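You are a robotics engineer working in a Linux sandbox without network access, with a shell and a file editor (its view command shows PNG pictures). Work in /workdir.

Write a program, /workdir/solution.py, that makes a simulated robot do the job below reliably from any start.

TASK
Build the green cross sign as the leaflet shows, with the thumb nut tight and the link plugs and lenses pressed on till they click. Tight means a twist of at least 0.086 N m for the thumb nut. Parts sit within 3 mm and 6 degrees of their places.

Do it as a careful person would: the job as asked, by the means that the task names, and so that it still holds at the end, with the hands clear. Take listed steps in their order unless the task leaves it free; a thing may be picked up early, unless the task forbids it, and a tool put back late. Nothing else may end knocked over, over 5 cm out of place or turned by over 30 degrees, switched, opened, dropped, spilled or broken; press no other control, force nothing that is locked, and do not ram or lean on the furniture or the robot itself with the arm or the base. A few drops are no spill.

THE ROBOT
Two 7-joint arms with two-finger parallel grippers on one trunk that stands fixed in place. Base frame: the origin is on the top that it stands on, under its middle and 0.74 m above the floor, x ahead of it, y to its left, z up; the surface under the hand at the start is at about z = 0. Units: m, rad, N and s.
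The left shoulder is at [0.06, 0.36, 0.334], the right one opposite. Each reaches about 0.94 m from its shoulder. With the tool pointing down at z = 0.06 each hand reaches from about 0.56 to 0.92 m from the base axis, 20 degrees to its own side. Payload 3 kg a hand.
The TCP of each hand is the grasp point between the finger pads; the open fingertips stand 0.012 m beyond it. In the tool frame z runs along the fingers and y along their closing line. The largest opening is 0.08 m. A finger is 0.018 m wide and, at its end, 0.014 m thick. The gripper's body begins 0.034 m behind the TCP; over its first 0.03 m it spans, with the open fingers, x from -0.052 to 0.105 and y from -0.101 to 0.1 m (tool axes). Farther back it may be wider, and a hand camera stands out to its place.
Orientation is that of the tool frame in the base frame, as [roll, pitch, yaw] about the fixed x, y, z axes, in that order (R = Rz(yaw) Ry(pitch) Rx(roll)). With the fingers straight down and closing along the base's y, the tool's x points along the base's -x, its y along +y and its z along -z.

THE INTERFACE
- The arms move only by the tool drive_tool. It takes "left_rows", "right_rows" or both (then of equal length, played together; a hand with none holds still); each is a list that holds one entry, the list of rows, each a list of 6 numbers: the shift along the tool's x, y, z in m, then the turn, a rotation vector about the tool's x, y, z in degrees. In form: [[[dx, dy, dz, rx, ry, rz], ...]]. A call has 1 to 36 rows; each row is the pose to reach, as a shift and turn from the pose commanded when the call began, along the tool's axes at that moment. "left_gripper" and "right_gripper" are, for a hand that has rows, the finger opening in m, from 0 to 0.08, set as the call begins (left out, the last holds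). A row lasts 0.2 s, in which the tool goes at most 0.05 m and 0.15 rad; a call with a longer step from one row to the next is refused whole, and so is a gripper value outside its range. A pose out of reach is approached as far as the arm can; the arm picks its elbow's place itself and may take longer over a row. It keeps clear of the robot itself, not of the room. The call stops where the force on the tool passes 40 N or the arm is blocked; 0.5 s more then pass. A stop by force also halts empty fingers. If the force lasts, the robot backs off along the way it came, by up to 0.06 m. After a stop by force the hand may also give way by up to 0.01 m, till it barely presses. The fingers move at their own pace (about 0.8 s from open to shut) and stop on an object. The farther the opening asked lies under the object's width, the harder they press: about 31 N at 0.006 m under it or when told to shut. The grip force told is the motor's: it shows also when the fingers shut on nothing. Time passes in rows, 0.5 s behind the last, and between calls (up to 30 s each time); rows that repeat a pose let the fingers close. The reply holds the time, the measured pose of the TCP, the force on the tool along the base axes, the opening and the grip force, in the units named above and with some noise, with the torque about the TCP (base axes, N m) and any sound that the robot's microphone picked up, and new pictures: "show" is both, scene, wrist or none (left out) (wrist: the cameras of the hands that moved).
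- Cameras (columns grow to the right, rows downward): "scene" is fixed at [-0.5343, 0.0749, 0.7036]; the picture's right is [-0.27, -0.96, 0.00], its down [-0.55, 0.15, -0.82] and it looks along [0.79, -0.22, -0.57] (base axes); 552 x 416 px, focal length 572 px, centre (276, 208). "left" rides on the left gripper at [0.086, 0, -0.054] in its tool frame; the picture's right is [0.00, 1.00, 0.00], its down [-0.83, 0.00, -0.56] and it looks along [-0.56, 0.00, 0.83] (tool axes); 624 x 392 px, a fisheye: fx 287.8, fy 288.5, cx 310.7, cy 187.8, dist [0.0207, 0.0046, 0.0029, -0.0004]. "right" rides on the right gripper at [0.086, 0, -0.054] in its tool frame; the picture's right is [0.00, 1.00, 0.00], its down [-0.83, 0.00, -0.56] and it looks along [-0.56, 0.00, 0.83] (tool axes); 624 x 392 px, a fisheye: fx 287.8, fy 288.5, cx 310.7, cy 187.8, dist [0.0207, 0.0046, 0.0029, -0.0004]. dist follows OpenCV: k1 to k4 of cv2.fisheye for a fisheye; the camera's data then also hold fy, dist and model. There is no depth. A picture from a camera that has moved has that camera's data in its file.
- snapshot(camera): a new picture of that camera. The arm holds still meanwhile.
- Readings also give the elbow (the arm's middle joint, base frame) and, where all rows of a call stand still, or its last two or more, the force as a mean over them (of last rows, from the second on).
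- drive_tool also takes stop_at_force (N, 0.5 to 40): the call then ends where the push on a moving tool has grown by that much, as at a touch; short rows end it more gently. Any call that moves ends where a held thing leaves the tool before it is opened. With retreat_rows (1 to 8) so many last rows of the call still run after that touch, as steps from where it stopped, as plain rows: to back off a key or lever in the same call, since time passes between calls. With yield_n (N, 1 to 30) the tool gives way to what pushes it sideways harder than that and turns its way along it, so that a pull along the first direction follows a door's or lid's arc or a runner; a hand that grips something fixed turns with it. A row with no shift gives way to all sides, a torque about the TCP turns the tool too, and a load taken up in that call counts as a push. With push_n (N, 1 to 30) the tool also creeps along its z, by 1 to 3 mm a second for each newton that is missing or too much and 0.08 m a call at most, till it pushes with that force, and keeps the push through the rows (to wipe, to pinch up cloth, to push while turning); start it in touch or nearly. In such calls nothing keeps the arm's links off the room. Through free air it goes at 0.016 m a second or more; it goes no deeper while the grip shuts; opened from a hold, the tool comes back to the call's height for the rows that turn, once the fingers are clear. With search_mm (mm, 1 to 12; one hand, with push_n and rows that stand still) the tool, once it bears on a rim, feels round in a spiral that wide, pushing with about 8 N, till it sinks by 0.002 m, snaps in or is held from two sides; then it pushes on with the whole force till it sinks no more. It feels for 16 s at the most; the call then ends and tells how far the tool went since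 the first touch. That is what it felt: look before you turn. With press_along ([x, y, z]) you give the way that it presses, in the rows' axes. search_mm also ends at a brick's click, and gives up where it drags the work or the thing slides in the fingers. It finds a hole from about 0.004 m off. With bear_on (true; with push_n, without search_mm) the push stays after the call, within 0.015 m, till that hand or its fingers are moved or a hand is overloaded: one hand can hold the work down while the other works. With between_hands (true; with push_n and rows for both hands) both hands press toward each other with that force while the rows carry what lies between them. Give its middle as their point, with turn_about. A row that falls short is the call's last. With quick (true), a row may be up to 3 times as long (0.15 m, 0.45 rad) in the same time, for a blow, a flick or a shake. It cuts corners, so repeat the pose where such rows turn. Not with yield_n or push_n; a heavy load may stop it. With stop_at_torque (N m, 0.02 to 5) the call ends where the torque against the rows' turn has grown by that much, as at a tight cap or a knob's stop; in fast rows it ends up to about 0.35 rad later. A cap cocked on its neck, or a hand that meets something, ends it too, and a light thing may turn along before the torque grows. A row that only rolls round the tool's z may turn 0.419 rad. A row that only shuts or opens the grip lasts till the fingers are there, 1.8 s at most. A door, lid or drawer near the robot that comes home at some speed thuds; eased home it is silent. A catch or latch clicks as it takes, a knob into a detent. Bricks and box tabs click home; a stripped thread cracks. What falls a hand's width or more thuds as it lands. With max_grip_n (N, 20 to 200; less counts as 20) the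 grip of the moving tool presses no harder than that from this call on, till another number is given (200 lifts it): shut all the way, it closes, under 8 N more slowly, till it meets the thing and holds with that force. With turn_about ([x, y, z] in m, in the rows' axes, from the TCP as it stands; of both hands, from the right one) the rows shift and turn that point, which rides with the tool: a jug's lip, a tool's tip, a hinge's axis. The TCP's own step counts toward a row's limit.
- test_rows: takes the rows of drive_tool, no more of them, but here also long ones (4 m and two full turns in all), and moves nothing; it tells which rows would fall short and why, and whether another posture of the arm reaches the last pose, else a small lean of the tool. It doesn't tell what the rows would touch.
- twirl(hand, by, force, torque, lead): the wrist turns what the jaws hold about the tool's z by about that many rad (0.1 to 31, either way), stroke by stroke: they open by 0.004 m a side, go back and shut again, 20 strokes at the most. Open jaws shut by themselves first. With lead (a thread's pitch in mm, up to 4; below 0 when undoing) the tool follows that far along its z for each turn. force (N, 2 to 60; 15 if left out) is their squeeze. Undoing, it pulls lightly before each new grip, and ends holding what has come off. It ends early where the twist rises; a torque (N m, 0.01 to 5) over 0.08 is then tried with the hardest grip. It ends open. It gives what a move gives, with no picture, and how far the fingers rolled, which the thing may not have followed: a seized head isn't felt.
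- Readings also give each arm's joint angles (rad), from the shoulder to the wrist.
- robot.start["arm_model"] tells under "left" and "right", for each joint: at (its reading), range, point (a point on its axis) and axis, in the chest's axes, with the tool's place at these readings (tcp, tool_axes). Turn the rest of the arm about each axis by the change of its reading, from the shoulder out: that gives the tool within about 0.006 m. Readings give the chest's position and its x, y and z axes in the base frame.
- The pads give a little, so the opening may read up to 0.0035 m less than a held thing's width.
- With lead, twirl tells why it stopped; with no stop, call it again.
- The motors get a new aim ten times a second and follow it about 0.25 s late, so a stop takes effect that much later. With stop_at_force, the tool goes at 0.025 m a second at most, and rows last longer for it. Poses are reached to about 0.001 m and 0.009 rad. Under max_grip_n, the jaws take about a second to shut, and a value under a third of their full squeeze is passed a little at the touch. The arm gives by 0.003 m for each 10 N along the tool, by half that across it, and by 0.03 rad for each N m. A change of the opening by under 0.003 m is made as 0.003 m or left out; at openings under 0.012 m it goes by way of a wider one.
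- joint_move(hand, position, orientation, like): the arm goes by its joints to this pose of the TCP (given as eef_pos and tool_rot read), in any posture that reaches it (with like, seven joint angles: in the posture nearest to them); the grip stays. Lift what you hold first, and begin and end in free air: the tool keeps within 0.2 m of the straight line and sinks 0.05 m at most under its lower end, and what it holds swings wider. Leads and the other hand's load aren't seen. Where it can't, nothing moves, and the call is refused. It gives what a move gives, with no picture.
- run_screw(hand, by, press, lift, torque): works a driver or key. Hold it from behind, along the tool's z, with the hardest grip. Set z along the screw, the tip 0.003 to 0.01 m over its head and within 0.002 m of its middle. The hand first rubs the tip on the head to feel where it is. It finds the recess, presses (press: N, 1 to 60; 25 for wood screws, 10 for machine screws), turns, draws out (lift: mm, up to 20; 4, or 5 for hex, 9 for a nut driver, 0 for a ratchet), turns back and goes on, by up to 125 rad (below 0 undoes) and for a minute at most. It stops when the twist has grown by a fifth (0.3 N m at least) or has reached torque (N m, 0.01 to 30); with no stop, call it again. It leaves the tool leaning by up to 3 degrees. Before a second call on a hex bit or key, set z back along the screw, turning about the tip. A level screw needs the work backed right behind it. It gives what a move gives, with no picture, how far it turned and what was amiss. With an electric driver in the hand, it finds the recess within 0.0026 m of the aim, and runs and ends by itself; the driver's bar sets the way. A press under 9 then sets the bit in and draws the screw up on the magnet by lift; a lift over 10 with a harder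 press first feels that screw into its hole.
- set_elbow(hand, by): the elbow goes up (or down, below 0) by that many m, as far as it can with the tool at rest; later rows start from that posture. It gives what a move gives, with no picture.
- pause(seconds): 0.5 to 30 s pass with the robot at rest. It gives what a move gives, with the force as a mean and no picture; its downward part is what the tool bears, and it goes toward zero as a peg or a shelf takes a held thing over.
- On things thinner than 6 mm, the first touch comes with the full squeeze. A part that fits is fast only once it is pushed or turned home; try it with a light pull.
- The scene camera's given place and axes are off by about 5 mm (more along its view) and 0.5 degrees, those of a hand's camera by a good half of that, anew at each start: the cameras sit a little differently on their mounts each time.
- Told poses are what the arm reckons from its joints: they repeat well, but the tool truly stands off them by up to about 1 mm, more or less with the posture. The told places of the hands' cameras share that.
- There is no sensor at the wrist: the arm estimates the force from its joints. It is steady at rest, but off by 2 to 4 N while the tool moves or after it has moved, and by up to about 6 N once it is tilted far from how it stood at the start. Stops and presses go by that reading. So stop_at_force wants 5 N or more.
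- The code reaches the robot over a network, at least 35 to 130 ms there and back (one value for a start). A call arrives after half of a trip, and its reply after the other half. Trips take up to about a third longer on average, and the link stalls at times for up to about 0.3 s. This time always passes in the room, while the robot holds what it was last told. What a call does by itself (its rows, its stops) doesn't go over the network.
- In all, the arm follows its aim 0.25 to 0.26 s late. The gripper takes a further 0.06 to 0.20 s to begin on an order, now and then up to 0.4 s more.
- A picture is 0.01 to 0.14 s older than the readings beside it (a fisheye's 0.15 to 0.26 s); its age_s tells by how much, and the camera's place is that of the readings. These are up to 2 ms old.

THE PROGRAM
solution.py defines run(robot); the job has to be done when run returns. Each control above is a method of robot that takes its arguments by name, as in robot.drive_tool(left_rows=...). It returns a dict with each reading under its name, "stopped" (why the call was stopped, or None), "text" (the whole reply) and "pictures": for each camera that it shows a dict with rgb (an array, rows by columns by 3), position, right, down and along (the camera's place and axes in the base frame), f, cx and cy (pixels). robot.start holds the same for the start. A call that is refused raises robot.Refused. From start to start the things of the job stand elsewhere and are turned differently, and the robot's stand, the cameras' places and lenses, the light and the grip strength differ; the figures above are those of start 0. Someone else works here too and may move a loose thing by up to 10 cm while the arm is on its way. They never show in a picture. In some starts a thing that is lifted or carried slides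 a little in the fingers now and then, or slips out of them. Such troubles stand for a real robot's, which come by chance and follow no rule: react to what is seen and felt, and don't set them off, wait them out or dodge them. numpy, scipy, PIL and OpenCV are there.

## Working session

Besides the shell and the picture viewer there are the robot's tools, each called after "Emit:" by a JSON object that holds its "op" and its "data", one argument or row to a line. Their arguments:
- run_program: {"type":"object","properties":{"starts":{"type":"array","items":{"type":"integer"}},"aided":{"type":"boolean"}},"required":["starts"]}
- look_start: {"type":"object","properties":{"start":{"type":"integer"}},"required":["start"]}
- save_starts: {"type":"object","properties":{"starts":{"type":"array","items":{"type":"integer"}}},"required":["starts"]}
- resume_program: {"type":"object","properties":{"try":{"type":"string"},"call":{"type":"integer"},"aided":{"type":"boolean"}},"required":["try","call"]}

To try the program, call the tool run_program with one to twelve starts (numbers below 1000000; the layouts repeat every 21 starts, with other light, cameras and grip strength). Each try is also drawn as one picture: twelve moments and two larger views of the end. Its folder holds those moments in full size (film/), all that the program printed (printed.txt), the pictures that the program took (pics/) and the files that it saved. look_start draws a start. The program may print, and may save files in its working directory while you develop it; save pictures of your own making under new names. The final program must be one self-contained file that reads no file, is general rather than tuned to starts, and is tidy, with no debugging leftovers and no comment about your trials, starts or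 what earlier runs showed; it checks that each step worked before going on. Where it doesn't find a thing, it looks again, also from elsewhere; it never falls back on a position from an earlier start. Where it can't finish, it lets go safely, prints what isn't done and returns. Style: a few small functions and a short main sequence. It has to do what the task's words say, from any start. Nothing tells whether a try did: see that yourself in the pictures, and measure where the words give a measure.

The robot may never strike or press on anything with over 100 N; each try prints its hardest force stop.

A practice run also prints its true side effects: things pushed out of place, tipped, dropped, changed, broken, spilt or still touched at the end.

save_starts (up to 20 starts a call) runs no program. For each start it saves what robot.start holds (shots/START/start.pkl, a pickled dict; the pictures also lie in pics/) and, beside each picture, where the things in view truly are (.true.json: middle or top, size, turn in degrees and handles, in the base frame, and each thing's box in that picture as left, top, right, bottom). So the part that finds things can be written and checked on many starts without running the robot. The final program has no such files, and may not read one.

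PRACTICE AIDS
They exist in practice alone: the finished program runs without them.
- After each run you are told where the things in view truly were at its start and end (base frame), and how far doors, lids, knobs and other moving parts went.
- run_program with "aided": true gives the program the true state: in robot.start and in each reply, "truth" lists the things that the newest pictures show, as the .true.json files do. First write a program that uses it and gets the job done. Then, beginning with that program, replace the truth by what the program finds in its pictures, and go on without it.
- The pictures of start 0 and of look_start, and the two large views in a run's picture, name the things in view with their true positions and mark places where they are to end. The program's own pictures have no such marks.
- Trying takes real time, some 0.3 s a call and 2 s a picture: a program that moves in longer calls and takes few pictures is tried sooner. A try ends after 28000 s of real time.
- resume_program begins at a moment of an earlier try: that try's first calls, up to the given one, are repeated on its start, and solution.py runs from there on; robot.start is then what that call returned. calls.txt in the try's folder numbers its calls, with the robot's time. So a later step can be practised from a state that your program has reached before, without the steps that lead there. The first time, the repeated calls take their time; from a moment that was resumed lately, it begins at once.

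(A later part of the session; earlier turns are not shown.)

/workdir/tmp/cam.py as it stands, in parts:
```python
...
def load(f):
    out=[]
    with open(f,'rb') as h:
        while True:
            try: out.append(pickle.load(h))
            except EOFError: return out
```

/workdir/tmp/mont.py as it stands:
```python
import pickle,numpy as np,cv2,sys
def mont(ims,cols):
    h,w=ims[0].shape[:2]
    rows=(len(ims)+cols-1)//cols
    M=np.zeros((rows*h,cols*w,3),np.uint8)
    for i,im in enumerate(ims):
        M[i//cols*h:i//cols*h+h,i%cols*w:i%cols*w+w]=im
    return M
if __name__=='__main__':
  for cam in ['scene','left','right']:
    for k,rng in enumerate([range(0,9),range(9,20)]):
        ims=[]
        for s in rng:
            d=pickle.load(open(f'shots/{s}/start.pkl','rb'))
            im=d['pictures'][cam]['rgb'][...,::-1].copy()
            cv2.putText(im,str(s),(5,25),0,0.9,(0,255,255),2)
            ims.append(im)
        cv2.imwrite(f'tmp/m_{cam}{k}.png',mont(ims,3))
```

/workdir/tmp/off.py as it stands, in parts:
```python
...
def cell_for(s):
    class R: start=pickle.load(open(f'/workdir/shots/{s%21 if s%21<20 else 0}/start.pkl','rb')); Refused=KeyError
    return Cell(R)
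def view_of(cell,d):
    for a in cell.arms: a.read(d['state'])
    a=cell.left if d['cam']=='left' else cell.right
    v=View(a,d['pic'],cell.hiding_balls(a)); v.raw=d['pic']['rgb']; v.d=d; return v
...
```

```bash
cd /workdir && cat src/d_vision.py src/e_bench.py
```

```text
# ---------------------------------------------------------------- seeing

def ramp(values, low, high):
    return np.clip((values - low) / (high - low), 0, 1)


def tints(rgb):
    """For each colour that matters, how well each pixel has it."""
    r, g, b = np.moveaxis(np.log(rgb + 4), 2, 0)
    yellow = 2 * g - r - b
    for _ in range(2):
        yellow -= np.median(yellow[(abs(yellow) < 0.12) & (g > 3)])
    table = np.median(np.append((r - b)[(abs(yellow) < 0.06) & (abs(r - b - 0.56) < 0.22) & (g < 4.8)], 0.5))
    found = {"green": ramp(np.minimum(g - r, g - b), 0.1, 0.35), "red": ramp(r - g, 0.45, 0.9),
             "grey": ramp(abs(r - b), table - 0.1, table - 0.33),
             "wood": ramp(yellow + ramp(g, 5.1, 6.5), 0.05, 0.13) * (r > g - 0.1)}
    return {**found, "any": np.clip(sum(found.values()), 0, 1), "dark": -g,
            "white": found["grey"] * ramp(g, 4.2, 4.9), "black": found["grey"] * ramp(g, 4.7, 4.2),
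            "brass": ramp(g - b, 0.3, 0.75) * (r > g - 0.1), "gap": 1 - found["green"] * ramp(g, 2.4, 3.4)}


class View:
    """A picture of a hand camera. The balls are those of the robot, which hides what lies behind them."""

    def __init__(self, arm, picture, balls):
        self.arm, self.told = arm, shift(*picture["position"])
        axes = np.transpose([picture["right"], picture["down"], picture["along"]])
        self.told[:3, :3] = Rotation.from_matrix(axes).as_matrix()
        self.focal, self.centre = np.array([picture["f"], picture["fy"]]), np.array([picture["cx"], picture["cy"]])
        self.distortion = [*picture["dist"][::-1], 1]
        self.rgb = cv2.GaussianBlur(picture["rgb"].astype(np.float32), (0, 0), 0.8)
        self.tints = tints(self.rgb)
        self.free = np.zeros(self.rgb.shape[:2], np.float32)
        self.free[3:-3, 3:-3] = 9
        self.free *= norm(np.indices(self.free.shape).T[..., ::-1] - self.centre).T < 1.07 * self.focal[0]
        distances = norm(balls[:, :3] - self.eye)
        for i in np.argsort(-distances):
            middle = self.project(balls[i:i + 1, :3])[0]
            if norm(middle - self.centre) < 1.3 * self.focal[0] and distances[i] > 1.5 * balls[i, 3]:
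                radius = self.focal[0] * np.arcsin(balls[i, 3] / distances[i]) + 4
                cv2.circle(self.free, middle.round().astype(int).tolist(), int(radius), distances[i] - balls[i, 3], -1)

    @property
    def pose(self):
        return self.told @ self.arm.mount

    @property
    def eye(self):
        return self.pose[:3, 3]

    def pixels(self, rays):
        aside = np.hypot(rays[..., 0], rays[..., 1]) + 1e-12
        angle = np.arctan2(aside, rays[..., 2])
        return self.centre + self.focal * rays[..., :2] * (angle * np.polyval(self.distortion, angle ** 2) / aside)[..., None]

    def project(self, points):
        return self.pixels(apply(inv(self.pose), points))

    def sees(self, points, boxes=()):
        """Which points lie in the picture with neither the robot nor one of the boxes in front of them."""
        seen = sample(self.free, self.project(points), cv2.INTER_NEAREST) > norm(points - self.eye)
        for pose, size in boxes:
            eye, half = apply(inv(pose), self.eye), np.asarray(size) / 2 - 0.3 * MM
            rays = apply(inv(pose), points) - eye + 1e-12
            middle, reach = -eye / rays, half / abs(rays)
            seen &= np.maximum((middle - reach).max(-1), 0) > np.minimum((middle + reach).min(-1), 1)
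        return seen


def sample(image, pixels, how=cv2.INTER_LINEAR):
    places = pixels.reshape(len(pixels), -1, 2).astype(np.float32)
    return cv2.remap(image, places, None, how).reshape(pixels.shape[:-1] + image.shape[2:])


def outline(view, corners):
    """Points along the outline of a convex shape as the view has it, and the outward way there in the picture."""
    rays = corners - view.eye
    facing = Rotation.align_vectors([[0, 0, 1]], [rays.mean(0)])[0].apply(rays)
    rim = corners[cv2.convexHull((1000 * facing[:, :2] / facing[:, 2:]).astype(np.float32), returnPoints=False)[:, 0]]
    rim = np.vstack([rim, rim[:1]])
    run = np.r_[0, np.cumsum(norm(np.diff(view.project(rim), axis=0)))]
    marks = (np.arange(count := int(run[-1] / 4) + 1) + 0.5) * run[-1] / count
    behind, points, ahead = [np.stack([np.interp(marks + lead, run, axis) for axis in rim.T], 1) for lead in (-1, 0, 1)]
    return points, unit(view.project(ahead) - view.project(behind))[:, ::-1] * [1, -1]


def edge_offsets(view, tint, pixels, outward, reach):
    """How many pixels outward the tint ends at each of the pixels; NaN where it has no edge within reach."""
    steps = np.arange(-reach - 2.5, reach + 2.6, 0.5)
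    across = pixels[:, None] + outward[:, None] * steps[:, None]
    shade, colour, steps = sample(view.tints[tint], across), sample(view.rgb, across), steps[4:-4]
    drop, slope = shade[:, :-8] - shade[:, 8:], norm(colour[:, 3:-5] - colour[:, 5:-3])
    before, here, after = slope[:, :-2], slope[:, 1:-1], slope[:, 2:]
    offsets = steps[1:-1] + 0.25 * (before - after) / np.minimum(before - 2 * here + after, -1e-6)
    merit = drop[:, 1:-1] * (drop[:, 1:-1] > 0.18) * (here > before) * (here >= after) / (1 + (steps[1:-1] / reach) ** 2)
    return np.where(merit.max(1) > 0, offsets[np.arange(len(pixels)), merit.argmax(1)], np.nan)


def edges(view, kind, pose, reach, boxes=()):
    """The outline points of a thing that are in sight, the outward ways, the offsets of the edges, the share in sight."""
    found, share = [], None
    for tint, corners in kind.shapes:
        points, outward = outline(view, apply(pose, corners))
        seen = view.sees(points, [*boxes, (pose, kind.size)] if found else boxes)
        seen &= min(cv2.minAreaRect(view.project(points).astype(np.float32))[1]) > 2
        share = share if found else seen.mean()
        found.append(np.c_[points, outward, edge_offsets(view, tint, view.project(points), outward, reach)][seen])
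    found = np.vstack(found)
    return found[:, :3], found[:, 3:5], found[:, 5], share


def shortfall(view, to_camera, points, outward, offsets):
    """By how many pixels the outline points miss their edges when they are brought to the camera in this way."""
    gone = view.pixels(apply(to_camera, points)) - view.project(points)
    return ((gone * outward).sum(1) - offsets)[np.isfinite(offsets)]


def best_change(misses, so_far, spread, scale):
    """The change of the unknowns that makes the misses (pixels) small; stray misses count little."""
    now = misses(np.zeros(len(spread)))
    slopes = np.stack([(misses(1e-6 * nudge) - now) / 1e-6 for nudge in np.eye(len(spread))], 1)
    change = np.zeros(len(spread))
    for width in np.geomspace(3 * scale, scale, 8):
        weighted = slopes.T / (1 + ((now + slopes @ change) / width) ** 2) ** 2
        change = -np.linalg.solve(weighted @ slopes + np.diag(spread ** -2.0), weighted @ now + so_far / spread ** 2)
    return change


def fit(views, kind, pose, spread, boxes=(), axes=np.eye(3), reaches=(8, 4, 2)):
    """Moves the pose till the thing's outlines lie on edges. The spread (mm, degrees) is its freedom along the axes."""
    spread, so_far, frame = np.array(spread) * [MM, MM, MM, DEG, DEG, DEG], np.zeros(6), pose.copy()
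    frame[:3, :3] = axes
    for reach in reaches:
        found = [(view, *edges(view, kind, pose, reach, boxes)[:3]) for view in views]

        def misses(change):
            motion = frame @ to_pose(change) @ inv(frame)
            return np.concatenate([shortfall(view, inv(view.pose) @ motion, *rest) for view, *rest in found])

        change = best_change(misses, so_far, spread, 0.3 * reach)
        pose, so_far = frame @ to_pose(change) @ inv(frame) @ pose, so_far + change
    return pose


def calibrate(arms, views, base):
    """Finds how the cameras sit on the hands, and with that the pose of the base, from views of it."""
    spread = np.array([10, 10, 0.01, 0.01, 0.01, 50] + [3, 3, 3, 6, 6, 6] * 2) * MM
    so_far = np.concatenate([np.zeros(6)] + [step_between(np.eye(4), arm.mount) for arm in arms])
    for reach in (20, 12, 6, 3, 2):
        found = [(view, *edges(view, BOARD, base, reach)[:3]) for view in views]

        def misses(change):
            motion, slips = base @ to_pose(change[:6]) @ inv(base), dict(zip(arms, change[6:].reshape(2, 6)))
            return np.concatenate([shortfall(view, to_pose(-slips[view.arm]) @ inv(view.pose) @ motion, *rest)
                                   for view, *rest in found])

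        change = best_change(misses, so_far, spread, 0.5 * reach)
        base, so_far = base @ to_pose(change[:6]), so_far + change
        for arm, slip in zip(arms, change[6:].reshape(2, 6)):
            arm.mount = arm.mount @ to_pose(slip)
    return base


def agreement(view, kind, pose, boxes=()):
    """The share of a thing's outlines that the picture bears out, the votes for it, and the share that is in sight."""
    *_, offsets, share = edges(view, kind, pose, 2, boxes)
    hits = (abs(offsets) < 1.2).sum()
    return hits / (len(offsets) + 1), hits - 0.3 * len(offsets), share


def ground_grid(centre, half, cell):
    steps = np.arange(-round(half / cell), round(half / cell) + 1) * cell
    return np.stack(np.meshgrid(centre[0] + steps, centre[1] + steps, [0.0], indexing="ij"), -1)[:, :, 0]


def ground_map(views, tint, grid, heights):
    """Seen from above: where a column can stand that has the tint at all these heights in all views."""
    ground = np.full(grid.shape[:2], np.nan)
    for view, height in itertools.product(views, heights):
        points = grid + [0, 0, height]
        pixels = view.project(points)
        seen = sample(view.free, pixels, cv2.INTER_NEAREST) > norm(points - view.eye)
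        ground = np.fmin(ground, cv2.GaussianBlur(np.where(seen, sample(view.tints[tint], pixels), np.nan), (3, 3), 0))
    return np.nan_to_num(ground)


def matches(ground, grid, inside, around, yaws, least):
    """Poses with their scores where the map is full within the inside rectangles (x, y, length, width) and empty around."""
    cell = grid[1, 0, 0] - grid[0, 0, 0]
    local, scores = ground_grid((0, 0), norm(np.array(around[2:])) / 2 + norm(np.array(around[:2])), cell), []
    for yaw in yaws:
        *inner, outer = [ramp((abs(apply(turn("z", -yaw), local)[..., :2] - rect[:2]) - np.array(rect[2:]) / 2).max(-1),
                              cell / 2, -cell / 2) for rect in (*inside, around)]
        inner = np.max(inner, 0)
        scores.append(cv2.filter2D(ground, -1, inner / inner.sum() - (outer - inner) / (outer - inner).sum()))
    best, yaw = np.max(scores, 0), yaws[np.argmax(scores, 0)]
    poses = []
    while best.max() > least and len(poses) < 8:
        peak = np.unravel_index(best.argmax(), best.shape)
        poses.append((shift(*grid[peak]) @ turn("z", yaw[peak]), best[peak]))
        best[norm(grid - grid[peak]) < 0.6 * max(inside[0][2:])] = 0
    return poses


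# ---------------------------------------------------------------- what stands where

CLUTTER_HEIGHT = 0.085


def ways_to_lie(kind, extent):
    """The different turns in which a thing of this kind takes up that extent."""
    ways = []
    for way in CUBE_TURNS:
        known = any(np.allclose(way @ same, other) for same in quarter_turns(min(kind.symmetry, 4)) for other in ways)
        if np.allclose(abs(way[:3, :3]) @ kind.size, extent) and not known:
            ways.append(way)
    return ways


class Bench:
    """All that is known of the things on the table."""

    def __init__(self):
        self.base = self.leaflet = self.block = self.clutter = None
        self.fixtures, self.parts = [(shift(0.8, 0, 0.14), (1, 2, 0.28))], []

    def boxes(self, but=None):
        return self.fixtures + [box for part in self.parts if part is not but for box in part.boxes]

    def floor(self, points):
        """The height of what a part lies on at these points."""
        decks = [(self.base, BOARD.size)] + [(self.base @ quarter @ shift(z=11 * MM), (0.218, 0.047, 8 * MM))
                                             for quarter in quarter_turns()[:2]]
        decks += [(self.block, PLUG_BLOCK.size)] * (self.block is not None)
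        return np.max([(abs(apply(inv(pose), points)[..., :2]) < np.array(size[:2]) / 2).all(-1) * (pose[2, 3] + size[2] / 2)
                       for pose, size in decks], 0)

    def find_fixtures(self, views):
        grid = ground_grid((0.42, -0.22), 0.54, 3 * MM)
        anything, level = ground_map(views, "any", grid, [0.01]), (10, 10, 0.01, 0.01, 0.01, 3)

        def best(kind, feet, lift):
            poses = [fit(views, kind, foot @ lift, level) for foot, _ in feet]
            votes = [sum(agreement(view, kind, pose)[1] for view in views) for pose in poses]
            return poses[np.argmax(votes)] if poses else None

        if self.base is None:
            bars = [(0, 0, 0.232, 0.062), (0, 0, 0.062, 0.232)]
            self.base = best(BOARD, matches(ground_map(views, "grey", grid, [0.016]), grid, bars, (0, 0, 0.266, 0.266),
                                            np.arange(0, 90, 3) * DEG, 0.45), shift(z=6 * MM))
        self.leaflet = best(LEAFLET, matches(anything, grid, [(0, 0.04, 0.42, 0.08)], (0, 0.0325, 0.46, 0.095),
                                             np.arange(-150, -9, 3) * DEG, 0.45), ON_ITS_STAND)
        self.block = best(PLUG_BLOCK, matches(anything, grid, [(0, 0, 0.052, 0.144)], (0, 0, 0.072, 0.164),
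                                              np.arange(0, 180, 5) * DEG, 0.4), shift(z=6 * MM))
        if self.base is None or self.leaflet is None:
            raise Setback("the base and the leaflet are not both in sight")
        self.list_fixtures()
        self.find_clutter(views, grid)

    def list_fixtures(self):
        prop = self.leaflet @ inv(ON_ITS_STAND) @ shift(0, 0.17, 0.13), (0.42, 0.05, 0.26)
        stud = self.base @ shift(z=0.022), (0.006, 0.006, 0.032)
        self.fixtures = [(self.base, BOARD.size), (self.leaflet, LEAFLET.size), prop, stud]
        for quarter in quarter_turns():
            self.fixtures += [(self.base @ quarter @ shift(0.055, 0, 0.009), (0.11, 0.047, 0.012)),
                              (self.base @ quarter @ shift(0.0785, 0, 0.015), (0.043, 0.005, 0.018))]
        self.fixtures += [(self.block, PLUG_BLOCK.size)] * (self.block is not None)

    def find_clutter(self, views, grid):
        """Maps how far each spot is from the wooden panels of other kits that stand about."""
        tall = ground_map(views, "wood", grid, [0.025, 0.05, 0.075]) > 0.35
        spots = np.dstack([grid, np.zeros(grid.shape[:2])])
        for box in (self.base, BOARD.size), (self.leaflet @ inv(ON_ITS_STAND) @ shift(y=0.3), (0.44, 0.6, 0)):
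            tall &= gap_to_box(spots, box) > 0.02
        blobs = ndimage.label(ndimage.binary_closing(tall, iterations=2))[0]
        broad = np.bincount(blobs.ravel(), ndimage.binary_erosion(blobs, iterations=2).ravel()) > 30
        self.clutter = grid[0, 0, :2], 3 * MM * ndimage.distance_transform_edt(~ndimage.binary_erosion(broad[blobs]))

    def gaps(self, balls, but=None):
        """How far each ball is from the table and from all that stands on it."""
        flat = balls.reshape(-1, 4)
        low, high = (flat[:, :3] - flat[:, 3:]).min(0), (flat[:, :3] + flat[:, 3:]).max(0)
        near = [(pose, size) for pose, size in self.boxes(but)
                if norm(pose[:3, 3].clip(low, high) - pose[:3, 3]) < 0.8 * max(size) + 0.03]
        gaps = [flat[:, 2] - flat[:, 3]] + [gap_to_box(flat, box) for box in near]
        if self.clutter:
            corner, distances = self.clutter
            aside = ndimage.map_coordinates(distances, (flat[:, :2] - corner).T / (3 * MM), order=1, mode="nearest")
            gaps.append(np.hypot(aside, np.maximum(flat[:, 2] - CLUTTER_HEIGHT, 0)) - flat[:, 3])
        return np.min(gaps, 0).reshape(balls.shape[:-1])

    def loose(self, kind):
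        return [part for part in self.parts if part.kind is kind and not part.fitted]

    def wanted(self, kind):
        return KIT[kind] - sum(part.kind is kind and part.fitted for part in self.parts)

    def lying(self, view, kind, extent, foot):
        """The part of this kind that agrees best with the picture where something of that extent stands."""
        middle = foot @ shift(z=extent[2] / 2)
        boxes = self.fixtures + [part.boxes[0] for part in self.parts if part.fitted]
        ways = [way for way in ways_to_lie(kind, extent)
                if (way[2, 2] < 1 or foot[2, 3] > 0.01 if kind is PLUG else way[2, 2] == 1)]
        poses = [fit([view], kind, middle @ way, (6, 6, 0.01, 0.01, 0.01, 15), boxes, reaches=(5, 2)) for way in ways]
        verdicts = [agreement(view, kind, pose, boxes) for pose in poses]
        chosen = np.argmax([votes + 2 * way[2, 2] for (_, votes, _), way in zip(verdicts, ways)])
        match, _, share = verdicts[chosen]
        return Part(kind, poses[chosen], match * min(1, share / 0.7), norm(middle[:3, 3] - view.eye))

    def spot(self, view, kind, extent):
        """The parts of this kind that the view shows lying with that extent."""
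        height, found = view.eye[2], []
        grid = ground_grid(view.eye + 0.8 * height * view.pose[:3, 2], height, max(1.8 * MM, min(extent[:2]) / 14))
        grid[..., 2] = self.floor(grid)
        ground = ground_map([view], kind.shapes[0][0], grid, [extent[2], 0.2 * extent[2]][:1 + (kind is not MODULE)])
        ground = ndimage.grey_closing(ground, 1 if kind.shapes[0][0] == "green" else 5)
        yaws = np.arange(0, 90 if extent[0] == extent[1] else 180, 6) * DEG
        for foot, score in matches(ground, grid, [(0, 0, *extent[:2])], (0, 0, *extent[:2] + 0.012), yaws, 0.25):
            if view.sees(foot[None, :3, 3] + [0, 0, extent[2]], self.fixtures)[0]:
                found.append(self.lying(view, kind, extent, foot))
                found[-1].match = np.sqrt(found[-1].match * score)
        return found

    def notice(self, view):
        """Brings the list of loose parts up to date with a picture."""
        found = [part for kind in KIT if self.wanted(kind) for part in self.spot(view, kind, kind.size) if part.match > 0.44]
        for old in self.parts:
            again = [new for new in found if new.kind is old.kind and norm(new.place - old.place) < 8 * MM]
            if again and again[0].seen_from / again[0].match < 1.2 * old.seen_from / max(old.match, 0.1):
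                old.match = 0
            elif again:
                again[0].match = 0
            elif norm(old.place - view.eye) < 1.2 * old.seen_from:
                match, _, share = agreement(view, old.kind, old.pose, self.boxes(old))
                old.match *= share < 0.7 or match > 0.3
        candidates, self.parts = sorted(self.parts + found, key=lambda part: -part.fitted - part.match), []
        for part in candidates:
            core = np.array([[*part.place, 0.3 * min(part.kind.size)]])
            if part.fitted or part.match and all(gap_to_box(core, other.boxes[0]) > 0 for other in self.parts):
                self.parts.append(part)
```

```bash
cd /workdir && cat src/f_cell.py src/g_plan.py src/dev.py tmp/off.py tmp/lay.py
```

```text
# ---------------------------------------------------------------- moving without touching anything

PARKING = {"left": shift(0.45, 0.37, 0.58) @ DOWN, "right": shift(0.36, -0.63, 0.55) @ turn("z", -0.7) @ DOWN}
FENCE_BEHIND, FENCE_LEFT = -0.125, 0.535


class Cell:
    """Both arms, and all that is known of the things round them."""

    def __init__(self, robot):
        self.robot = robot
        self.arms = self.left, self.right = Arm(robot, "left"), Arm(robot, "right")
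        self.bench, self.trunk = Bench(), np.vstack([MAST, self.left.shapes[0], self.right.shapes[0]])
        self.rests = {arm: arm.solve(PARKING[arm.side], arm.seeds(PARKING[arm.side])[22:23])[0][0] for arm in self.arms}

    def other(self, arm):
        return self.right if arm is self.left else self.left

    def robot_balls(self, arm, other_posture=None):
        """What stands still while this arm moves: the mast, its own foot and the other arm."""
        other = self.other(arm)
        links = other.balls(other.posture if other_posture is None else other_posture)
        return np.vstack([MAST, arm.shapes[0], *[link[0] for link in links]])

    def hiding_balls(self, arm):
        own = [link[0] for link in arm.balls(arm.posture)[1:4]]
        return np.vstack([self.robot_balls(arm), *own, moved(arm.pose, hand_balls(arm.width))])

    def slack(self, arm, postures, hand=None, other_posture=None, hand_margin=None):
        """For each posture, how much more room the arm has than it needs."""
        links = arm.balls(postures, hand)
        upper, lower = np.concatenate(links[3:5], 1), np.concatenate(links[5:], 1)
        moving, shoulder = np.concatenate([upper, lower], 1), np.concatenate(links[1:3], 1)
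        folded = norm(lower[:, :, None, :3] - shoulder[:, None, :, :3]) - lower[:, :, None, 3] - shoulder[:, None, :, 3]
        gaps = [gap_to_balls(moving, self.robot_balls(arm, other_posture)) - 5 * MM, folded.min(2) - 5 * MM,
                self.bench.gaps(np.concatenate(links[3:7], 1)) - 15 * MM,
                moving[..., 0] - moving[..., 3] - FENCE_BEHIND, FENCE_LEFT - moving[..., 1] - moving[..., 3]]
        if hand_margin is not None:
            gaps.append(self.bench.gaps(links[7]) - hand_margin)
        return np.min([gap.min(1) for gap in gaps], 0)

    def posture_for(self, arm, poses, hand=None, other_posture=None):
        """The best posture at the first of the poses from which the arm can follow all of them, and its cost."""
        postures, chain, costs = arm.seeds(poses[-1]), [], 0
        if not 0.19 < norm((poses[-1] @ shift(z=-0.207))[:3, 3] - arm.points[0]) < 0.8:
            return None, np.inf
        for pose in poses[::-1]:
            postures, reached = arm.solve(pose, postures)
            to_limit = np.minimum(postures - arm.limits[:, 0], arm.limits[:, 1] - postures).min(1)
            agility = np.linalg.svd(arm.jacobian(postures)[1], compute_uv=False)[:, -1]
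            strain = np.clip([(0.25 - to_limit) / 0.1, (0.09 - agility) / 0.02], 0, None).sum(0)
            keep = reached & (agility > 0.03) & (to_limit > (0.115 if pose is poses[0] else 0.06))
            costs = np.maximum(costs, strain + 0.5 * abs(postures[:, 2]) + 0.2 * abs(postures[:, 4]))[keep]
            chain, postures = [link[keep] for link in chain + [postures]], postures[keep]
            if not keep.any():
                return None, np.inf
        best, distinct = (None, np.inf), np.unique((postures / 0.4).round(), axis=0, return_index=True)[1]
        for i in sorted(distinct, key=costs.__getitem__)[:8]:
            if costs[i] < best[1] - 0.3:
                slack = self.slack(arm, np.array([link[i] for link in chain]), hand, other_posture).min()
                if slack > 0 and (cost := costs[i] + max(0, 1.5 - slack / 0.01)) < best[1]:
                    best = postures[i], cost
        return best

    def route(self, arm, goal):
        """The postures by way of which the arm gets to the goal through free air."""
        ends = np.array([arm.posture, goal])
        tools = arm.jacobian(ends)[0]
        needed = min(self.slack(arm, ends, hand_margin=0.025).min() - 2 * MM, 3 * MM)
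        raised = [arm.solve(shift(z=rise) @ tool, end[None])[0][0]
                  for rise in (0.08, 0.22) for end, tool in zip(ends, tools)]
        dice = np.random.default_rng(0)
        mixes = dice.dirichlet([0.4] * 4, 150) @ raised + dice.normal(0, 0.4, (150, 7)) * dice.random((150, 1))
        nodes = np.vstack([ends, np.clip(np.vstack([raised, mixes]), *(arm.limits + [0.12, -0.12]).T)])
        places = arm.jacobian(nodes)[0][:, :3, 3]
        over_known = (places[:, 2] > 0.35) | (cdist(places[:, :2], places[:2, :2]).min(1) < 0.15)
        nodes = nodes[over_known & (self.slack(arm, nodes, hand_margin=0.025) > needed)]
        lengths, checked = cdist(nodes, nodes, "chebyshev") + 0.2 * cdist(nodes, nodes) + 0.6, set()
        for _ in range(600):
            before, path = dijkstra(lengths, indices=0, return_predecessors=True)[1], [1]
            if before[1] < 0:
                break
            while path[0]:
                path.insert(0, before[path[0]])
            unchecked = [leg for leg in zip(path, path[1:]) if leg not in checked]
            if not unchecked:
                return nodes[path[1:]]
            for a, b in unchecked:
                between = np.linspace(nodes[a], nodes[b], int(norm(nodes[a] - nodes[b]) / 0.06) + 3)
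                checked.add((a, b))
                if self.slack(arm, between, hand_margin=0.025).min() < needed:
                    lengths[a, b] = lengths[b, a] = 0
        raise Setback(f"the {arm.side} arm finds no free way")

    def travel(self, arm, pose, posture=None):
        """Takes the hand to the pose through free air."""
        if posture is None:
            posture = self.posture_for(arm, [pose])[0]
        if posture is None:
            raise Setback(f"the {arm.side} arm cannot reach {pose[:3, 3].round(2)}")
        stops = list(self.route(arm, posture))
        while stops:
            try:
                arm.swing(arm.jacobian(stops[0])[0][0] if len(stops) > 1 else pose, stops[0])
                stops.pop(0)
            except self.robot.Refused as refusal:
                if abs(stops[0] - arm.posture).max() < 0.2:
                    raise Setback(f"the {arm.side} arm cannot go on: {refusal}") from refusal
                stops.insert(0, (arm.posture + stops[0]) / 2)

    def park(self, arm):
        if norm(step_between(arm.aim, PARKING[arm.side])) > 0.02:
            self.travel(arm, PARKING[arm.side], self.rests[arm])


# ---------------------------------------------------------------- choosing how a part gets to its seat

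@dataclass
class Reach:
    """The way of an arm to a tool pose: by its joints to the first pose of the path, then along the path."""
    arm: Arm
    path: list
    posture: np.ndarray
    opening: float
    cost: float


def cheapest(options, good_enough=1.0):
    """The cheapest of the options that exist. The search is the sooner content, the more of them it has seen."""
    best = None
    for count, option in enumerate(filter(None, options)):
        best = option if best is None or option.cost < best.cost else best
        if best.cost < good_enough + 0.5 * count:
            break
    return best


def followed_by(way, next_step, extra=0.0):
    """The way with the cost of the next step added, or None unless both exist."""
    onward = way and next_step()
    return onward and replace(way, cost=way.cost + onward.cost / 2 + extra)


def held_width(kind, grip):
    return kind.size[0] if kind is NUT and abs(grip[1, 2]) < 0.7 else kind.size[abs(grip[1, :3]).argmax()]


def grasps(kind, pose, square):
    """Ways to take a part from above, the plainest first: cost, tool pose and opening.

    In a square grasp the pads meet two faces flat on. The others serve to get a part out of a tight spot.
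    """
    standing_nut = kind is NUT and abs(pose[2, 2]) > 0.8
    ways = [way for way in CUBE_TURNS if (pose @ way)[2, 2] > 0.8]
    ways = [ways[0] @ way for way in quarter_turns(24)] if standing_nut else ways
    lattice = np.stack(np.meshgrid(*[np.linspace(-0.5, 0.5, 15)] * 3), -1).reshape(-1, 3)
    body = np.vstack([apply(box, lattice * size) for box, size in Part(kind, np.eye(4)).boxes])
    angles = itertools.product((0, -20), [0], [0]) if square else \
        itertools.product((0, 20, -20, 32, 42), (0, 14, -14, 25, -25), [0] if standing_nut else (0, 11, -11, 22, -22))
    end = max(kind.size) / 2 - 0.01
    manners = [(abs(tilt) / 20 + abs(roll) / 6 + abs(skew) / 8 + 0.6 * bool(along) + risk, tilt, roll, skew, along, spare)
               for tilt, roll, skew in angles for along in ([0] if square else [0, 5 * MM, -5 * MM, end, -end])
               for spare, risk in ((14 * MM, 0), (5 * MM, 1))]
    for (cost, tilt, roll, skew, along, spare), way in itertools.product(sorted(manners), ways):
        length, width, height = kind.size if standing_nut else abs(way[:3, :3].T) @ kind.size
        hand = turn("yxz", np.array([tilt, roll, skew]) * DEG) @ DOWN
        tips = apply(hand, solid((18, width / MM, 0), (0, 0, 12)))[:, 2].reshape(2, 2).min(0)
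        depth = 11 * MM if roll or kind is SQUARE_LENS else 18 * MM
        z = max(1.5 * MM - height / 2 - tips.min(), height / 2 - depth - tips.max())
        astray = abs(along) + width / 2 * abs(np.sin(skew * DEG)) - length / 2
        if width > 0.072 or height / 2 - z - tips.max() < 4 * MM or astray > 4 * MM:
            continue
        tool = way @ shift(along - 4 * MM * hand[0, 2], -4 * MM * hand[1, 2], z) @ hand
        if not standing_nut:
            between = apply(inv(tool), body)
            between = between[(abs(between[:, 0]) < 0.0115) & (between[:, 2] < 0.013), 1]
            tool, width = tool @ shift(y=(between.min() + between.max()) / 2), np.ptp(between)
        yield cost, pose @ tool, min(width + spare, 0.08)


class Planner:
    """Plans for one part. A grip is the pose of the part in the frame of the tool that holds it."""

    def __init__(self, cell, part, seats):
        self.cell, self.bench, self.part, self.kind, self.seats = cell, cell.bench, part, part.kind, seats
        self.known = {}

    def recall(self, work, *facts):
        key = (work.__name__, *[(np.round(f, 4) + 0).tobytes() if isinstance(f, np.ndarray) else f for f in facts])
            self.known[key] = work(*facts)

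    def approach(self, tool, opening, place):
        """The hand's path to a tool pose at which the part lies at that place and how tight it is, or None."""
        hand, own = hand_balls(opening), [] if self.kind is NUT else Part(self.kind, place).boxes
        leaning = tool[2, 2] > -0.9
        raised = shift(z=0.015 + (not leaning) * abs(place[2, :3]) @ self.kind.size) @ tool
        path = [raised @ shift(z=-0.045 if leaning else -0.03), raised, tool]
        for poses in [tool], [path[0], *line(tool, raised, 0.01)]:
            swept = moved(np.array(poses), hand)
            gaps = np.min([self.bench.gaps(swept, self.part), gap_to_balls(swept, self.cell.trunk) - 3 * MM,
                           *[gap_to_box(swept, box) for box in own]], 0)
            if gaps.min() < 0.7 * MM or gaps[:, :len(PALM)].min() < 3 * MM:
                return None
        return path, max(0, 2 - gaps[:, :len(PALM)].min() / 0.008)

    def reach(self, arm, tool, opening, place):
        """The way of this arm to such a tool pose, or None."""
        path, tight = self.recall(self.approach, tool, opening, place) or (None, 0)
        if path:
            posture, cost = self.cell.posture_for(arm, path[::2], hand_balls(opening), self.cell.rests[self.cell.other(arm)])
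            return None if posture is None else Reach(arm, path, posture, opening, cost + tight)

    def fitting(self, arm, grip, lean=8 * DEG):
        """The way to a free seat with the part held like this, or None."""
        if -grip[2, 2] < np.cos(lean):
            return None
        places = [seat @ same for seat in self.seats for same in quarter_turns(min(self.kind.symmetry, 4))]
        opening = held_width(self.kind, grip) + 6 * MM
        return cheapest(self.recall(self.reach, arm, place @ inv(grip), opening, place) for place in places)

    def passes(self, giver, grip):
        """Ways of both arms to hand over a part that is not held from its top, so that the other hand can fit it."""
        taker = self.cell.other(giver)
        if grip[2, 2] < -0.5 or abs(grip[1, 0]) < 0.9:
            return
        giving = hand_balls(min(held_width(self.kind, grip) + 8 * MM, 0.08))
        for tool in [tool for cost, tool, _ in grasps(self.kind, np.eye(4), True) if cost == 0 and abs(tool[1, 1]) > 0.9]:
            opening, beside = self.kind.size[1] + 0.012, grip @ tool
            if gap_to_balls(moved(beside, hand_balls(opening)), giving).min() < 4 * MM \
                    or not (onward := self.recall(self.fitting, taker, inv(tool))):
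                continue
            for pose in self.meetings(giver, beside):
                posture, cost = self.cell.posture_for(giver, [pose, pose @ shift(z=-0.06)], giving, self.cell.rests[taker])
                path = [pose @ beside @ shift(z=-0.05), pose @ beside]
                if posture is None or self.bench.gaps(moved(np.array([pose, *path]), giving)).min() < 0.03:
                    continue
                other, more = self.cell.posture_for(taker, path, hand_balls(opening), posture)
                if other is not None:
                    yield Pass(Reach(giver, [pose], posture, 0, cost), Reach(taker, path, other, opening, more),
                               cost + more + onward.cost)

    def meetings(self, giver, beside):
        """Poses of the giving hand at which both hands point down toward each other, each from its own side."""
        across, up = unit(np.array([0, 0, 1]) - beside[:3, 2]), -unit(np.array([0.001, 0, 1]) + beside[:3, 2])
        for pitch, place in itertools.product((0, 10, -10), ((0.355, -0.06, 0.11), (0.3, -0.05, 0.18))):
            frame, pose = turn("x", pitch * DEG), shift(*place)
            way = frame[:3, 1] * (1 if giver is self.cell.right else -1)
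            pose[:3, :3] = Rotation.align_vectors([way, frame[:3, 2]], [across, up])[0].as_matrix()
            yield pose

    def stages(self):
        """The free corners of the board, where a part can be put down to be taken anew."""
        return [self.bench.base @ quarter @ shift(0.083, 0.083, BOARD.size[2] / 2) for quarter in quarter_turns()]

    def finishing(self, arm, grip):
        return self.recall(self.fitting, arm, grip) or cheapest(self.passes(arm, grip), 2)

    def staging(self, arm, grip):
        """The way to put the part down where it can be taken for fitting, or None."""
        lying = max(CUBE_TURNS, key=lambda way: way[2, :3] @ self.part.pose[2, :3])
        lying = shift(z=abs(lying[2, :3]) @ self.kind.size / 2) @ lying
        opening = min(held_width(self.kind, grip) + 0.008 + 0.03 * abs((lying @ inv(grip))[2, 1]), 0.08)
        places = [stage @ eighth @ lying for eighth in quarter_turns(8) for stage in self.stages()]
        return cheapest((followed_by(self.recall(self.reach, arm, place @ inv(grip), opening, place),
                                     lambda: self.recall(self.picking, place, self.finishing)) for place in places), 2)

    def picking(self, place, then):
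        """The way to take the part from that place such that the next step is possible, or None."""
        return cheapest((followed_by(self.recall(self.reach, arm, tool, opening, place),
                                     lambda: self.recall(then, arm, inv(tool) @ place), cost)
                         for cost, tool, opening in grasps(self.kind, place, then == self.finishing)
                         for arm in self.cell.arms), 2)

    def first_step(self):
        direct = self.picking(self.part.pose, self.finishing)
        return direct or self.picking(self.part.pose, self.staging)


@dataclass
class Pass:
    giver: Reach
    taker: Reach
    cost: float


import pickle, time, io
LOG = open('log.txt', 'w')
def log(*a):
    print(*[np.round(x, 4).tolist() if isinstance(x, (np.ndarray, float)) else x for x in a], file=LOG, flush=True)
class Spy:
    def __init__(s, robot): s.r = robot; s.n = 0; s.start = robot.start; s.Refused = robot.Refused; s.last = dict(robot.start); s.pics = open('pics.pkl', 'wb')
    def __getattr__(s, name):
        def f(**kw):
            s.n += 1
            side = kw.get('hand') or kw.get('camera') or ('left' if 'left_rows' in kw else 'right')
            short = {k: (np.round(v[0][-1], 4).tolist() + [len(v[0])] if k.endswith('rows') else np.round(v, 3).tolist() if not isinstance(v, str) else v) for k, v in kw.items()}
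            try: r = getattr(s.r, name)(**kw)
            except s.Refused as e:
                log('#', s.n, name, short, 'REFUSED', e); raise
            s.last.update(r)
            extra = ' | '.join(l for l in r['text'].split('\n') if not l.startswith(('left_', 'right_', 'chest', 'clock', 'taken', 'left joints', 'right joints')))
            if 'clock' in r and side != 'scene': log('#', s.n, r['clock'], name, short, '->', r[side + '_eef_pos'], 'F', r[side + '_ft_force'], 'M', r[side + '_moment'], 'w', r[side + '_width'], r[side + '_grasp_force'], 'q', r[side + '_joint angles'], r['stopped'], extra)
            else: log('#', s.n, name, short, extra)
            for c, p in r.get('pictures', {}).items():
                pickle.dump(dict(n=s.n, cam=c, pic=p, truth=r.get('truth'), state={k: v for k, v in s.last.items() if k not in ('pictures', 'text', 'truth')}), s.pics); s.pics.flush()
            return r
        return f
import sys,pickle,time,types,glob
sys.path.insert(0,'/workdir/tmp')
from cam import load,mont
for f in sorted(glob.glob('/workdir/src/[a-z]_*.py')): exec(compile(open(f).read(),f,'exec'))
def cell_for(s):
    class R: start=pickle.load(open(f'/workdir/shots/{s%21 if s%21<20 else 0}/start.pkl','rb')); Refused=KeyError
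    return Cell(R)
def view_of(cell,d):
    for a in cell.arms: a.read(d['state'])
    a=cell.left if d['cam']=='left' else cell.right
    v=View(a,d['pic'],cell.hiding_balls(a)); v.raw=d['pic']['rgb']; v.d=d; return v
def draw(view,things,k=2,im=None):
    im=cv2.resize(np.ascontiguousarray(view.raw[...,::-1]),None,fx=k,fy=k,interpolation=cv2.INTER_CUBIC) if im is None else im
    for kind,pose in things:
        P,n,o,_=edges(view,kind,pose,2)
        if len(P):
            for p,e in zip(view.project(P),o): cv2.circle(im,tuple(np.round(((p+.5)*k-.5)*16).astype(int).tolist()),14,(255,255,0) if abs(e)<1.2 else (255,0,255),-1,cv2.LINE_AA,4)
    return im
def yaw(p): return round(float(np.degrees(np.arctan2(p[1,0],p[0,0]))),1)
def mm(v): return np.round(np.asarray(v)*1000,1).tolist()
from off import *
from truth import truth
import os
def layout(s):
    T={(x['name'],tuple(x['centre'])):x for x in truth(s)}
    if os.path.exists(f'runs/011_start{s}'):
        T={(x['name'],tuple(x['centre'])):x for d in load(f'runs/011_start{s}/pics.pkl') for x in d['truth']}
    c=cell_for(s); b=c.bench; N={k.name:k for k in KIT}
    b.base=shift(.358,-.1725,.006)@turn('z',45*DEG); M=np.eye(4)
    if s==18: nb=shift(.3307,-.2752,.006); M=nb@inv(b.base); b.base=nb
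    leaf=M@shift(.551,.021)@turn('z',-45*DEG); b.block=M@shift(.174,.082,.006)@turn('z',-45*DEG)
    for x in T.values():
        P=shift(*x['centre'])@turn('z',x['yaw']*DEG)
        if x['name']=='sign leaflet': leaf=shift(z=-x['centre'][2])@P
        if x['name']=='plug block': b.block=P
        if x['name'] in N:
            k=N[x['name']]
            if k is PLUG: P=P@turn('x',x['tilt']*DEG)@shift(z=.0035); P[2,3]=.006 if x['tilt'] else .018
            b.parts.append(Part(k,P))
    b.leaflet=leaf@shift(y=-.0965)@ON_ITS_STAND
    b.list_fixtures()
    g=ground_grid((.42,-.22),.54,.003); d=gap_to_box(np.dstack([g,g[...,0]*0]),(M@shift(.61,-.418)@turn('z',45*DEG)@shift(y=-.04+.009),(.235,.08,.1)))
    b.clutter=g[0,0,:2],np.maximum(d,0)
    for a in c.arms: a.posture=c.rests[a]; a.pose=a.aim=PARKING[a.side]
    return c
SEATS={DRIVER:(0,27.2),NUT:(0,40.2),MODULE:(70.5,27.2),PLUG:(28.5,39.2),SQUARE_LENS:(0,37.3),LONG_LENS:(70.2,37.3)}
def trial(s):
    c=layout(s); b=c.bench; out=[]; t0=time.time()
    for k,n in KIT.items():
        seats=[b.base@q@shift(SEATS[k][0]*MM,0,(SEATS[k][1]-6)*MM) for q in quarter_turns()[:n]]
        while seats:
            L=b.loose(k)
            if not L: b.parts+=[Part(k,x,fitted=True) for x in seats]; break
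            for p in L:
                t=time.time(); P=Planner(c,p,seats); r=P.first_step()
                if r: break
            if not r: out.append(f'**FAIL {k.name} {mm(p.place[:2])} {yaw(p.pose)}**'); pose=seats[0]
            else:
                g=inv(r.path[-1])@p.pose; f=P.finishing(r.arm,g); how='' if isinstance(f,Reach) else 'p' if f else 'S'
                out.append(f'{k.name[:3]}:{r.arm.side[0].upper()}{how}{r.cost:.0f}'+(f'({time.time()-t:.0f}s)' if time.time()-t>8 else ''))
                pose=f.path[-1]@g if how=='' else seats[0]
            i=np.argmin([norm(x[:3,3]-pose[:3,3]) for x in seats]); p.pose=seats.pop(i); p.fitted=True
    return f'{s} {time.time()-t0:.0f}s '+' '.join(out)
if __name__=='__main__':
    from multiprocessing import Pool
    for r in Pool(2).imap(trial,[int(a) for a in sys.argv[1:]] or range(20)): print(r,flush=True)
```

View /workdir/start0/pics/000_scene.png

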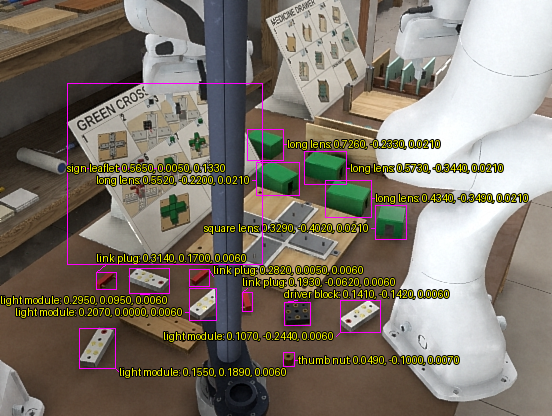

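```bash
cd /workdir && ls runs shots shots/1 shots/1/pics tmp && cat tmp/e_survey.py tmp/cam.py tmp/truth.py
```

```text
runs:
002_start1
003_start0
004_start7
005_start7
006_start7
007_start3
007_start7
007_start8
008_start18
008_start5
009_start18
009_start5
010_start18
010_start5
011_start1
011_start10
011_start12
011_start15
011_start16
011_start18
011_start2

shots:
0
1
10
11
12
13
14
15
16
17
18
19
2
3
4
5
6
7
8
9

shots/1:
pics
start.pkl

shots/1/pics:
000_left.json
000_left.png
000_left.true.json
000_right.json
000_right.png
000_right.true.json
000_scene.json
000_scene.png
000_scene.true.json

tmp:
a.png
b.png
base7.pkl
cal.pkl
cam.py
clutter1.pkl
clutter10.pkl
clutter12.pkl
clutter15.pkl
clutter16.pkl
clutter18.pkl
clutter2.pkl
e.py
e_survey.py
fit0.py
head.py
kin0.py
lay.py
layouts.png
m_left0.png
m_left1.png
m_right0.png
m_right1.png
m_scene0.png
m_scene1.png
mont.py
off.py
prof
t.py
truth.py
v.py
v2.py
def run(robot):
    robot=Spy(robot); cell=Cell(robot)
    L,R=cell.arms
    def view(a,x,y,z,h,t):
        cell.park(cell.other(a)); t0=time.process_time()
        cell.travel(a,shift(x,y,z)@turn('z',h*DEG)@turn('y',t*DEG)@DOWN); log('cpu',time.process_time()-t0); a.drive([a.aim]); robot.snapshot(camera=a.side)
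    for a in (L,R): a.move(shift(z=max(0,0.36-a.pose[2,3]))@a.pose)
    cell.fixtures.append((shift(.75,0,.13),(.9,2,.28)))
    view(R,.66,-.3,.33,0,15)
    view(R,.42,-.52,.33,-15,15)
    view(R,.28,-.56,.33,-130,15)
    view(R,.42,-.15,.33,35,15)
    view(R,.2,-.06,.33,110,15)
    f=cell.fixtures.pop()
    view(R,.35,-.14,.15,120,0)
    view(R,.38,-.2,.15,-50,0)
    R.move(shift(z=.2)@R.aim)
    cell.fixtures.append(f)
    view(L,.5,.2,.33,-30,15)
    view(L,.27,.1,.33,-170,15)
    view(L,.25,-.17,.33,-140,15)
    cell.fixtures.pop()
    view(L,.33,-.2,.15,-150,0)
    view(L,.35,-.18,.15,20,0)
import numpy as np,cv2,pickle,sys
sys.path.insert(0,'/workdir/tmp')
from mont import mont
def proj(pic,P):
    d=np.asarray(P,float)-pic['position']
    x,y,z=d@pic['right'],d@pic['down'],d@pic['along']
    if 'dist' not in pic: return np.stack([pic['cx']+pic['f']*x/z,pic['cy']+pic['f']*y/z],-1)
    r=np.hypot(x,y)+1e-12; th=np.arctan2(r,z); k=pic['dist']; t2=th*th
    td=th*(1+t2*(k[0]+t2*(k[1]+t2*(k[2]+t2*k[3]))))
    return np.stack([pic['cx']+pic['f']*td*x/r,pic['cy']+pic['fy']*td*y/r],-1)
def ortho(pic,c,z,half,res,yaw=0,grid=0):
    n=int(round(2*half/res)); u=(np.arange(n)-(n-1)/2)*res
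    U,V=np.meshgrid(u,-u); a=np.radians(yaw)
    P=np.stack([c[0]+U*np.cos(a)-V*np.sin(a),c[1]+U*np.sin(a)+V*np.cos(a),np.full_like(U,z)],-1)
    m=proj(pic,P).astype(np.float32)
    im=cv2.remap(np.ascontiguousarray(pic['rgb'][...,::-1]),m[...,0],m[...,1],cv2.INTER_CUBIC)
    if grid:
        for i in np.arange(-int(half/grid),int(half/grid)+1):
            for j in np.arange(-int(half/grid),int(half/grid)+1):
                cv2.circle(im,(int(round((n-1)/2+i*grid/res)),int(round((n-1)/2+j*grid/res))),1,(255,0,255) if i or j else (255,255,0),-1)
    return im
def load(f):
    out=[]
    with open(f,'rb') as h:
        while True:
            try: out.append(pickle.load(h))
            except EOFError: return out
import json
def truth(s):
    out=[]
    for c in ['scene','left','right']:
        for t in json.load(open(f'/workdir/shots/{s}/pics/000_{c}.true.json'))['things']:
            if not any(o['name']==t['name'] and o['centre']==t['centre'] for o in out): out.append(t)
    return sorted(out,key=lambda t:t['name'])
if __name__=='__main__':
    import numpy as np,cv2
    from mont import mont
    ims=[]
    for s in range(20):
        T=truth(s)
        im=np.full((500,500,3),255,np.uint8)
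        P=lambda p:(int((0.4-p[1])*500),int((0.9-p[0])*500))
        for b in (0.36,-0.36): cv2.circle(im,P((0.06,b)),45,(128,128,128),1)
        cv2.circle(im,P((0,0)),4,(0,0,0),1)
        for t in T:
            c=np.array(t['centre'][:2]);a=np.radians(t['yaw']);sx,sy=t['size'][:2]
            R=np.array([[np.cos(a),-np.sin(a)],[np.sin(a),np.cos(a)]])
            pts=[P(c+R@np.array([i*sx/2,j*sy/2])) for i,j in[(1,1),(1,-1),(-1,-1),(-1,1)]]
            col={'link plug':(0,0,255),'long lens':(0,160,0),'square lens':(0,160,0),'thumb nut':(0,160,200),'light module':(200,100,0)}.get(t['name'],(0,0,0))
            cv2.polylines(im,[np.array(pts)],True,col,1)
        cv2.putText(im,str(s),(5,25),0,0.9,(0,0,0),2);cv2.rectangle(im,(0,0),(499,499),(0,0,0))
        ims.append(im)
        print(s,len(T),[(t['centre'],t['yaw'],t['tilt']) for t in T if t['name'] in('link plug','sign leaflet')], set(t['name'] for t in T)-{'link plug','long lens','square lens','thumb nut','light module','driver block','sign leaflet'},[(t['name'],t['centre'],t['tilt']) for t in T if t['name']!='link plug' and (t['tilt']!=0 or t['foot_top_z'][0]>0.001)])
    cv2.imwrite('tmp/layouts.png',mont(ims,5))
```

```bash
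cd /workdir && cat > tmp/t.py <<'E'
from off import *
ims=[]
for s in (1,16):
    D=load(f'runs/011_start{s}/pics.pkl')
    for i in (4,):
        c=cell_for(s); v=view_of(c,D[i])
        im=cv2.resize(np.ascontiguousarray(v.raw[...,::-1]),None,fx=2,fy=2,interpolation=cv2.INTER_CUBIC)
        ims.append(im[:, :800])
for s in (1,6,16):
    im=cv2.imread(f'shots/{s}/pics/000_scene.png')[216:416,130:330]
    ims.append(cv2.resize(im,(800,784),interpolation=cv2.INTER_CUBIC))
cv2.imwrite('tmp/a.png',cv2.resize(mont(ims,3),None,fx=.7,fy=.7,interpolation=cv2.INTER_AREA))
E
python3 tmp/t.py
```

```text
(no output)
```

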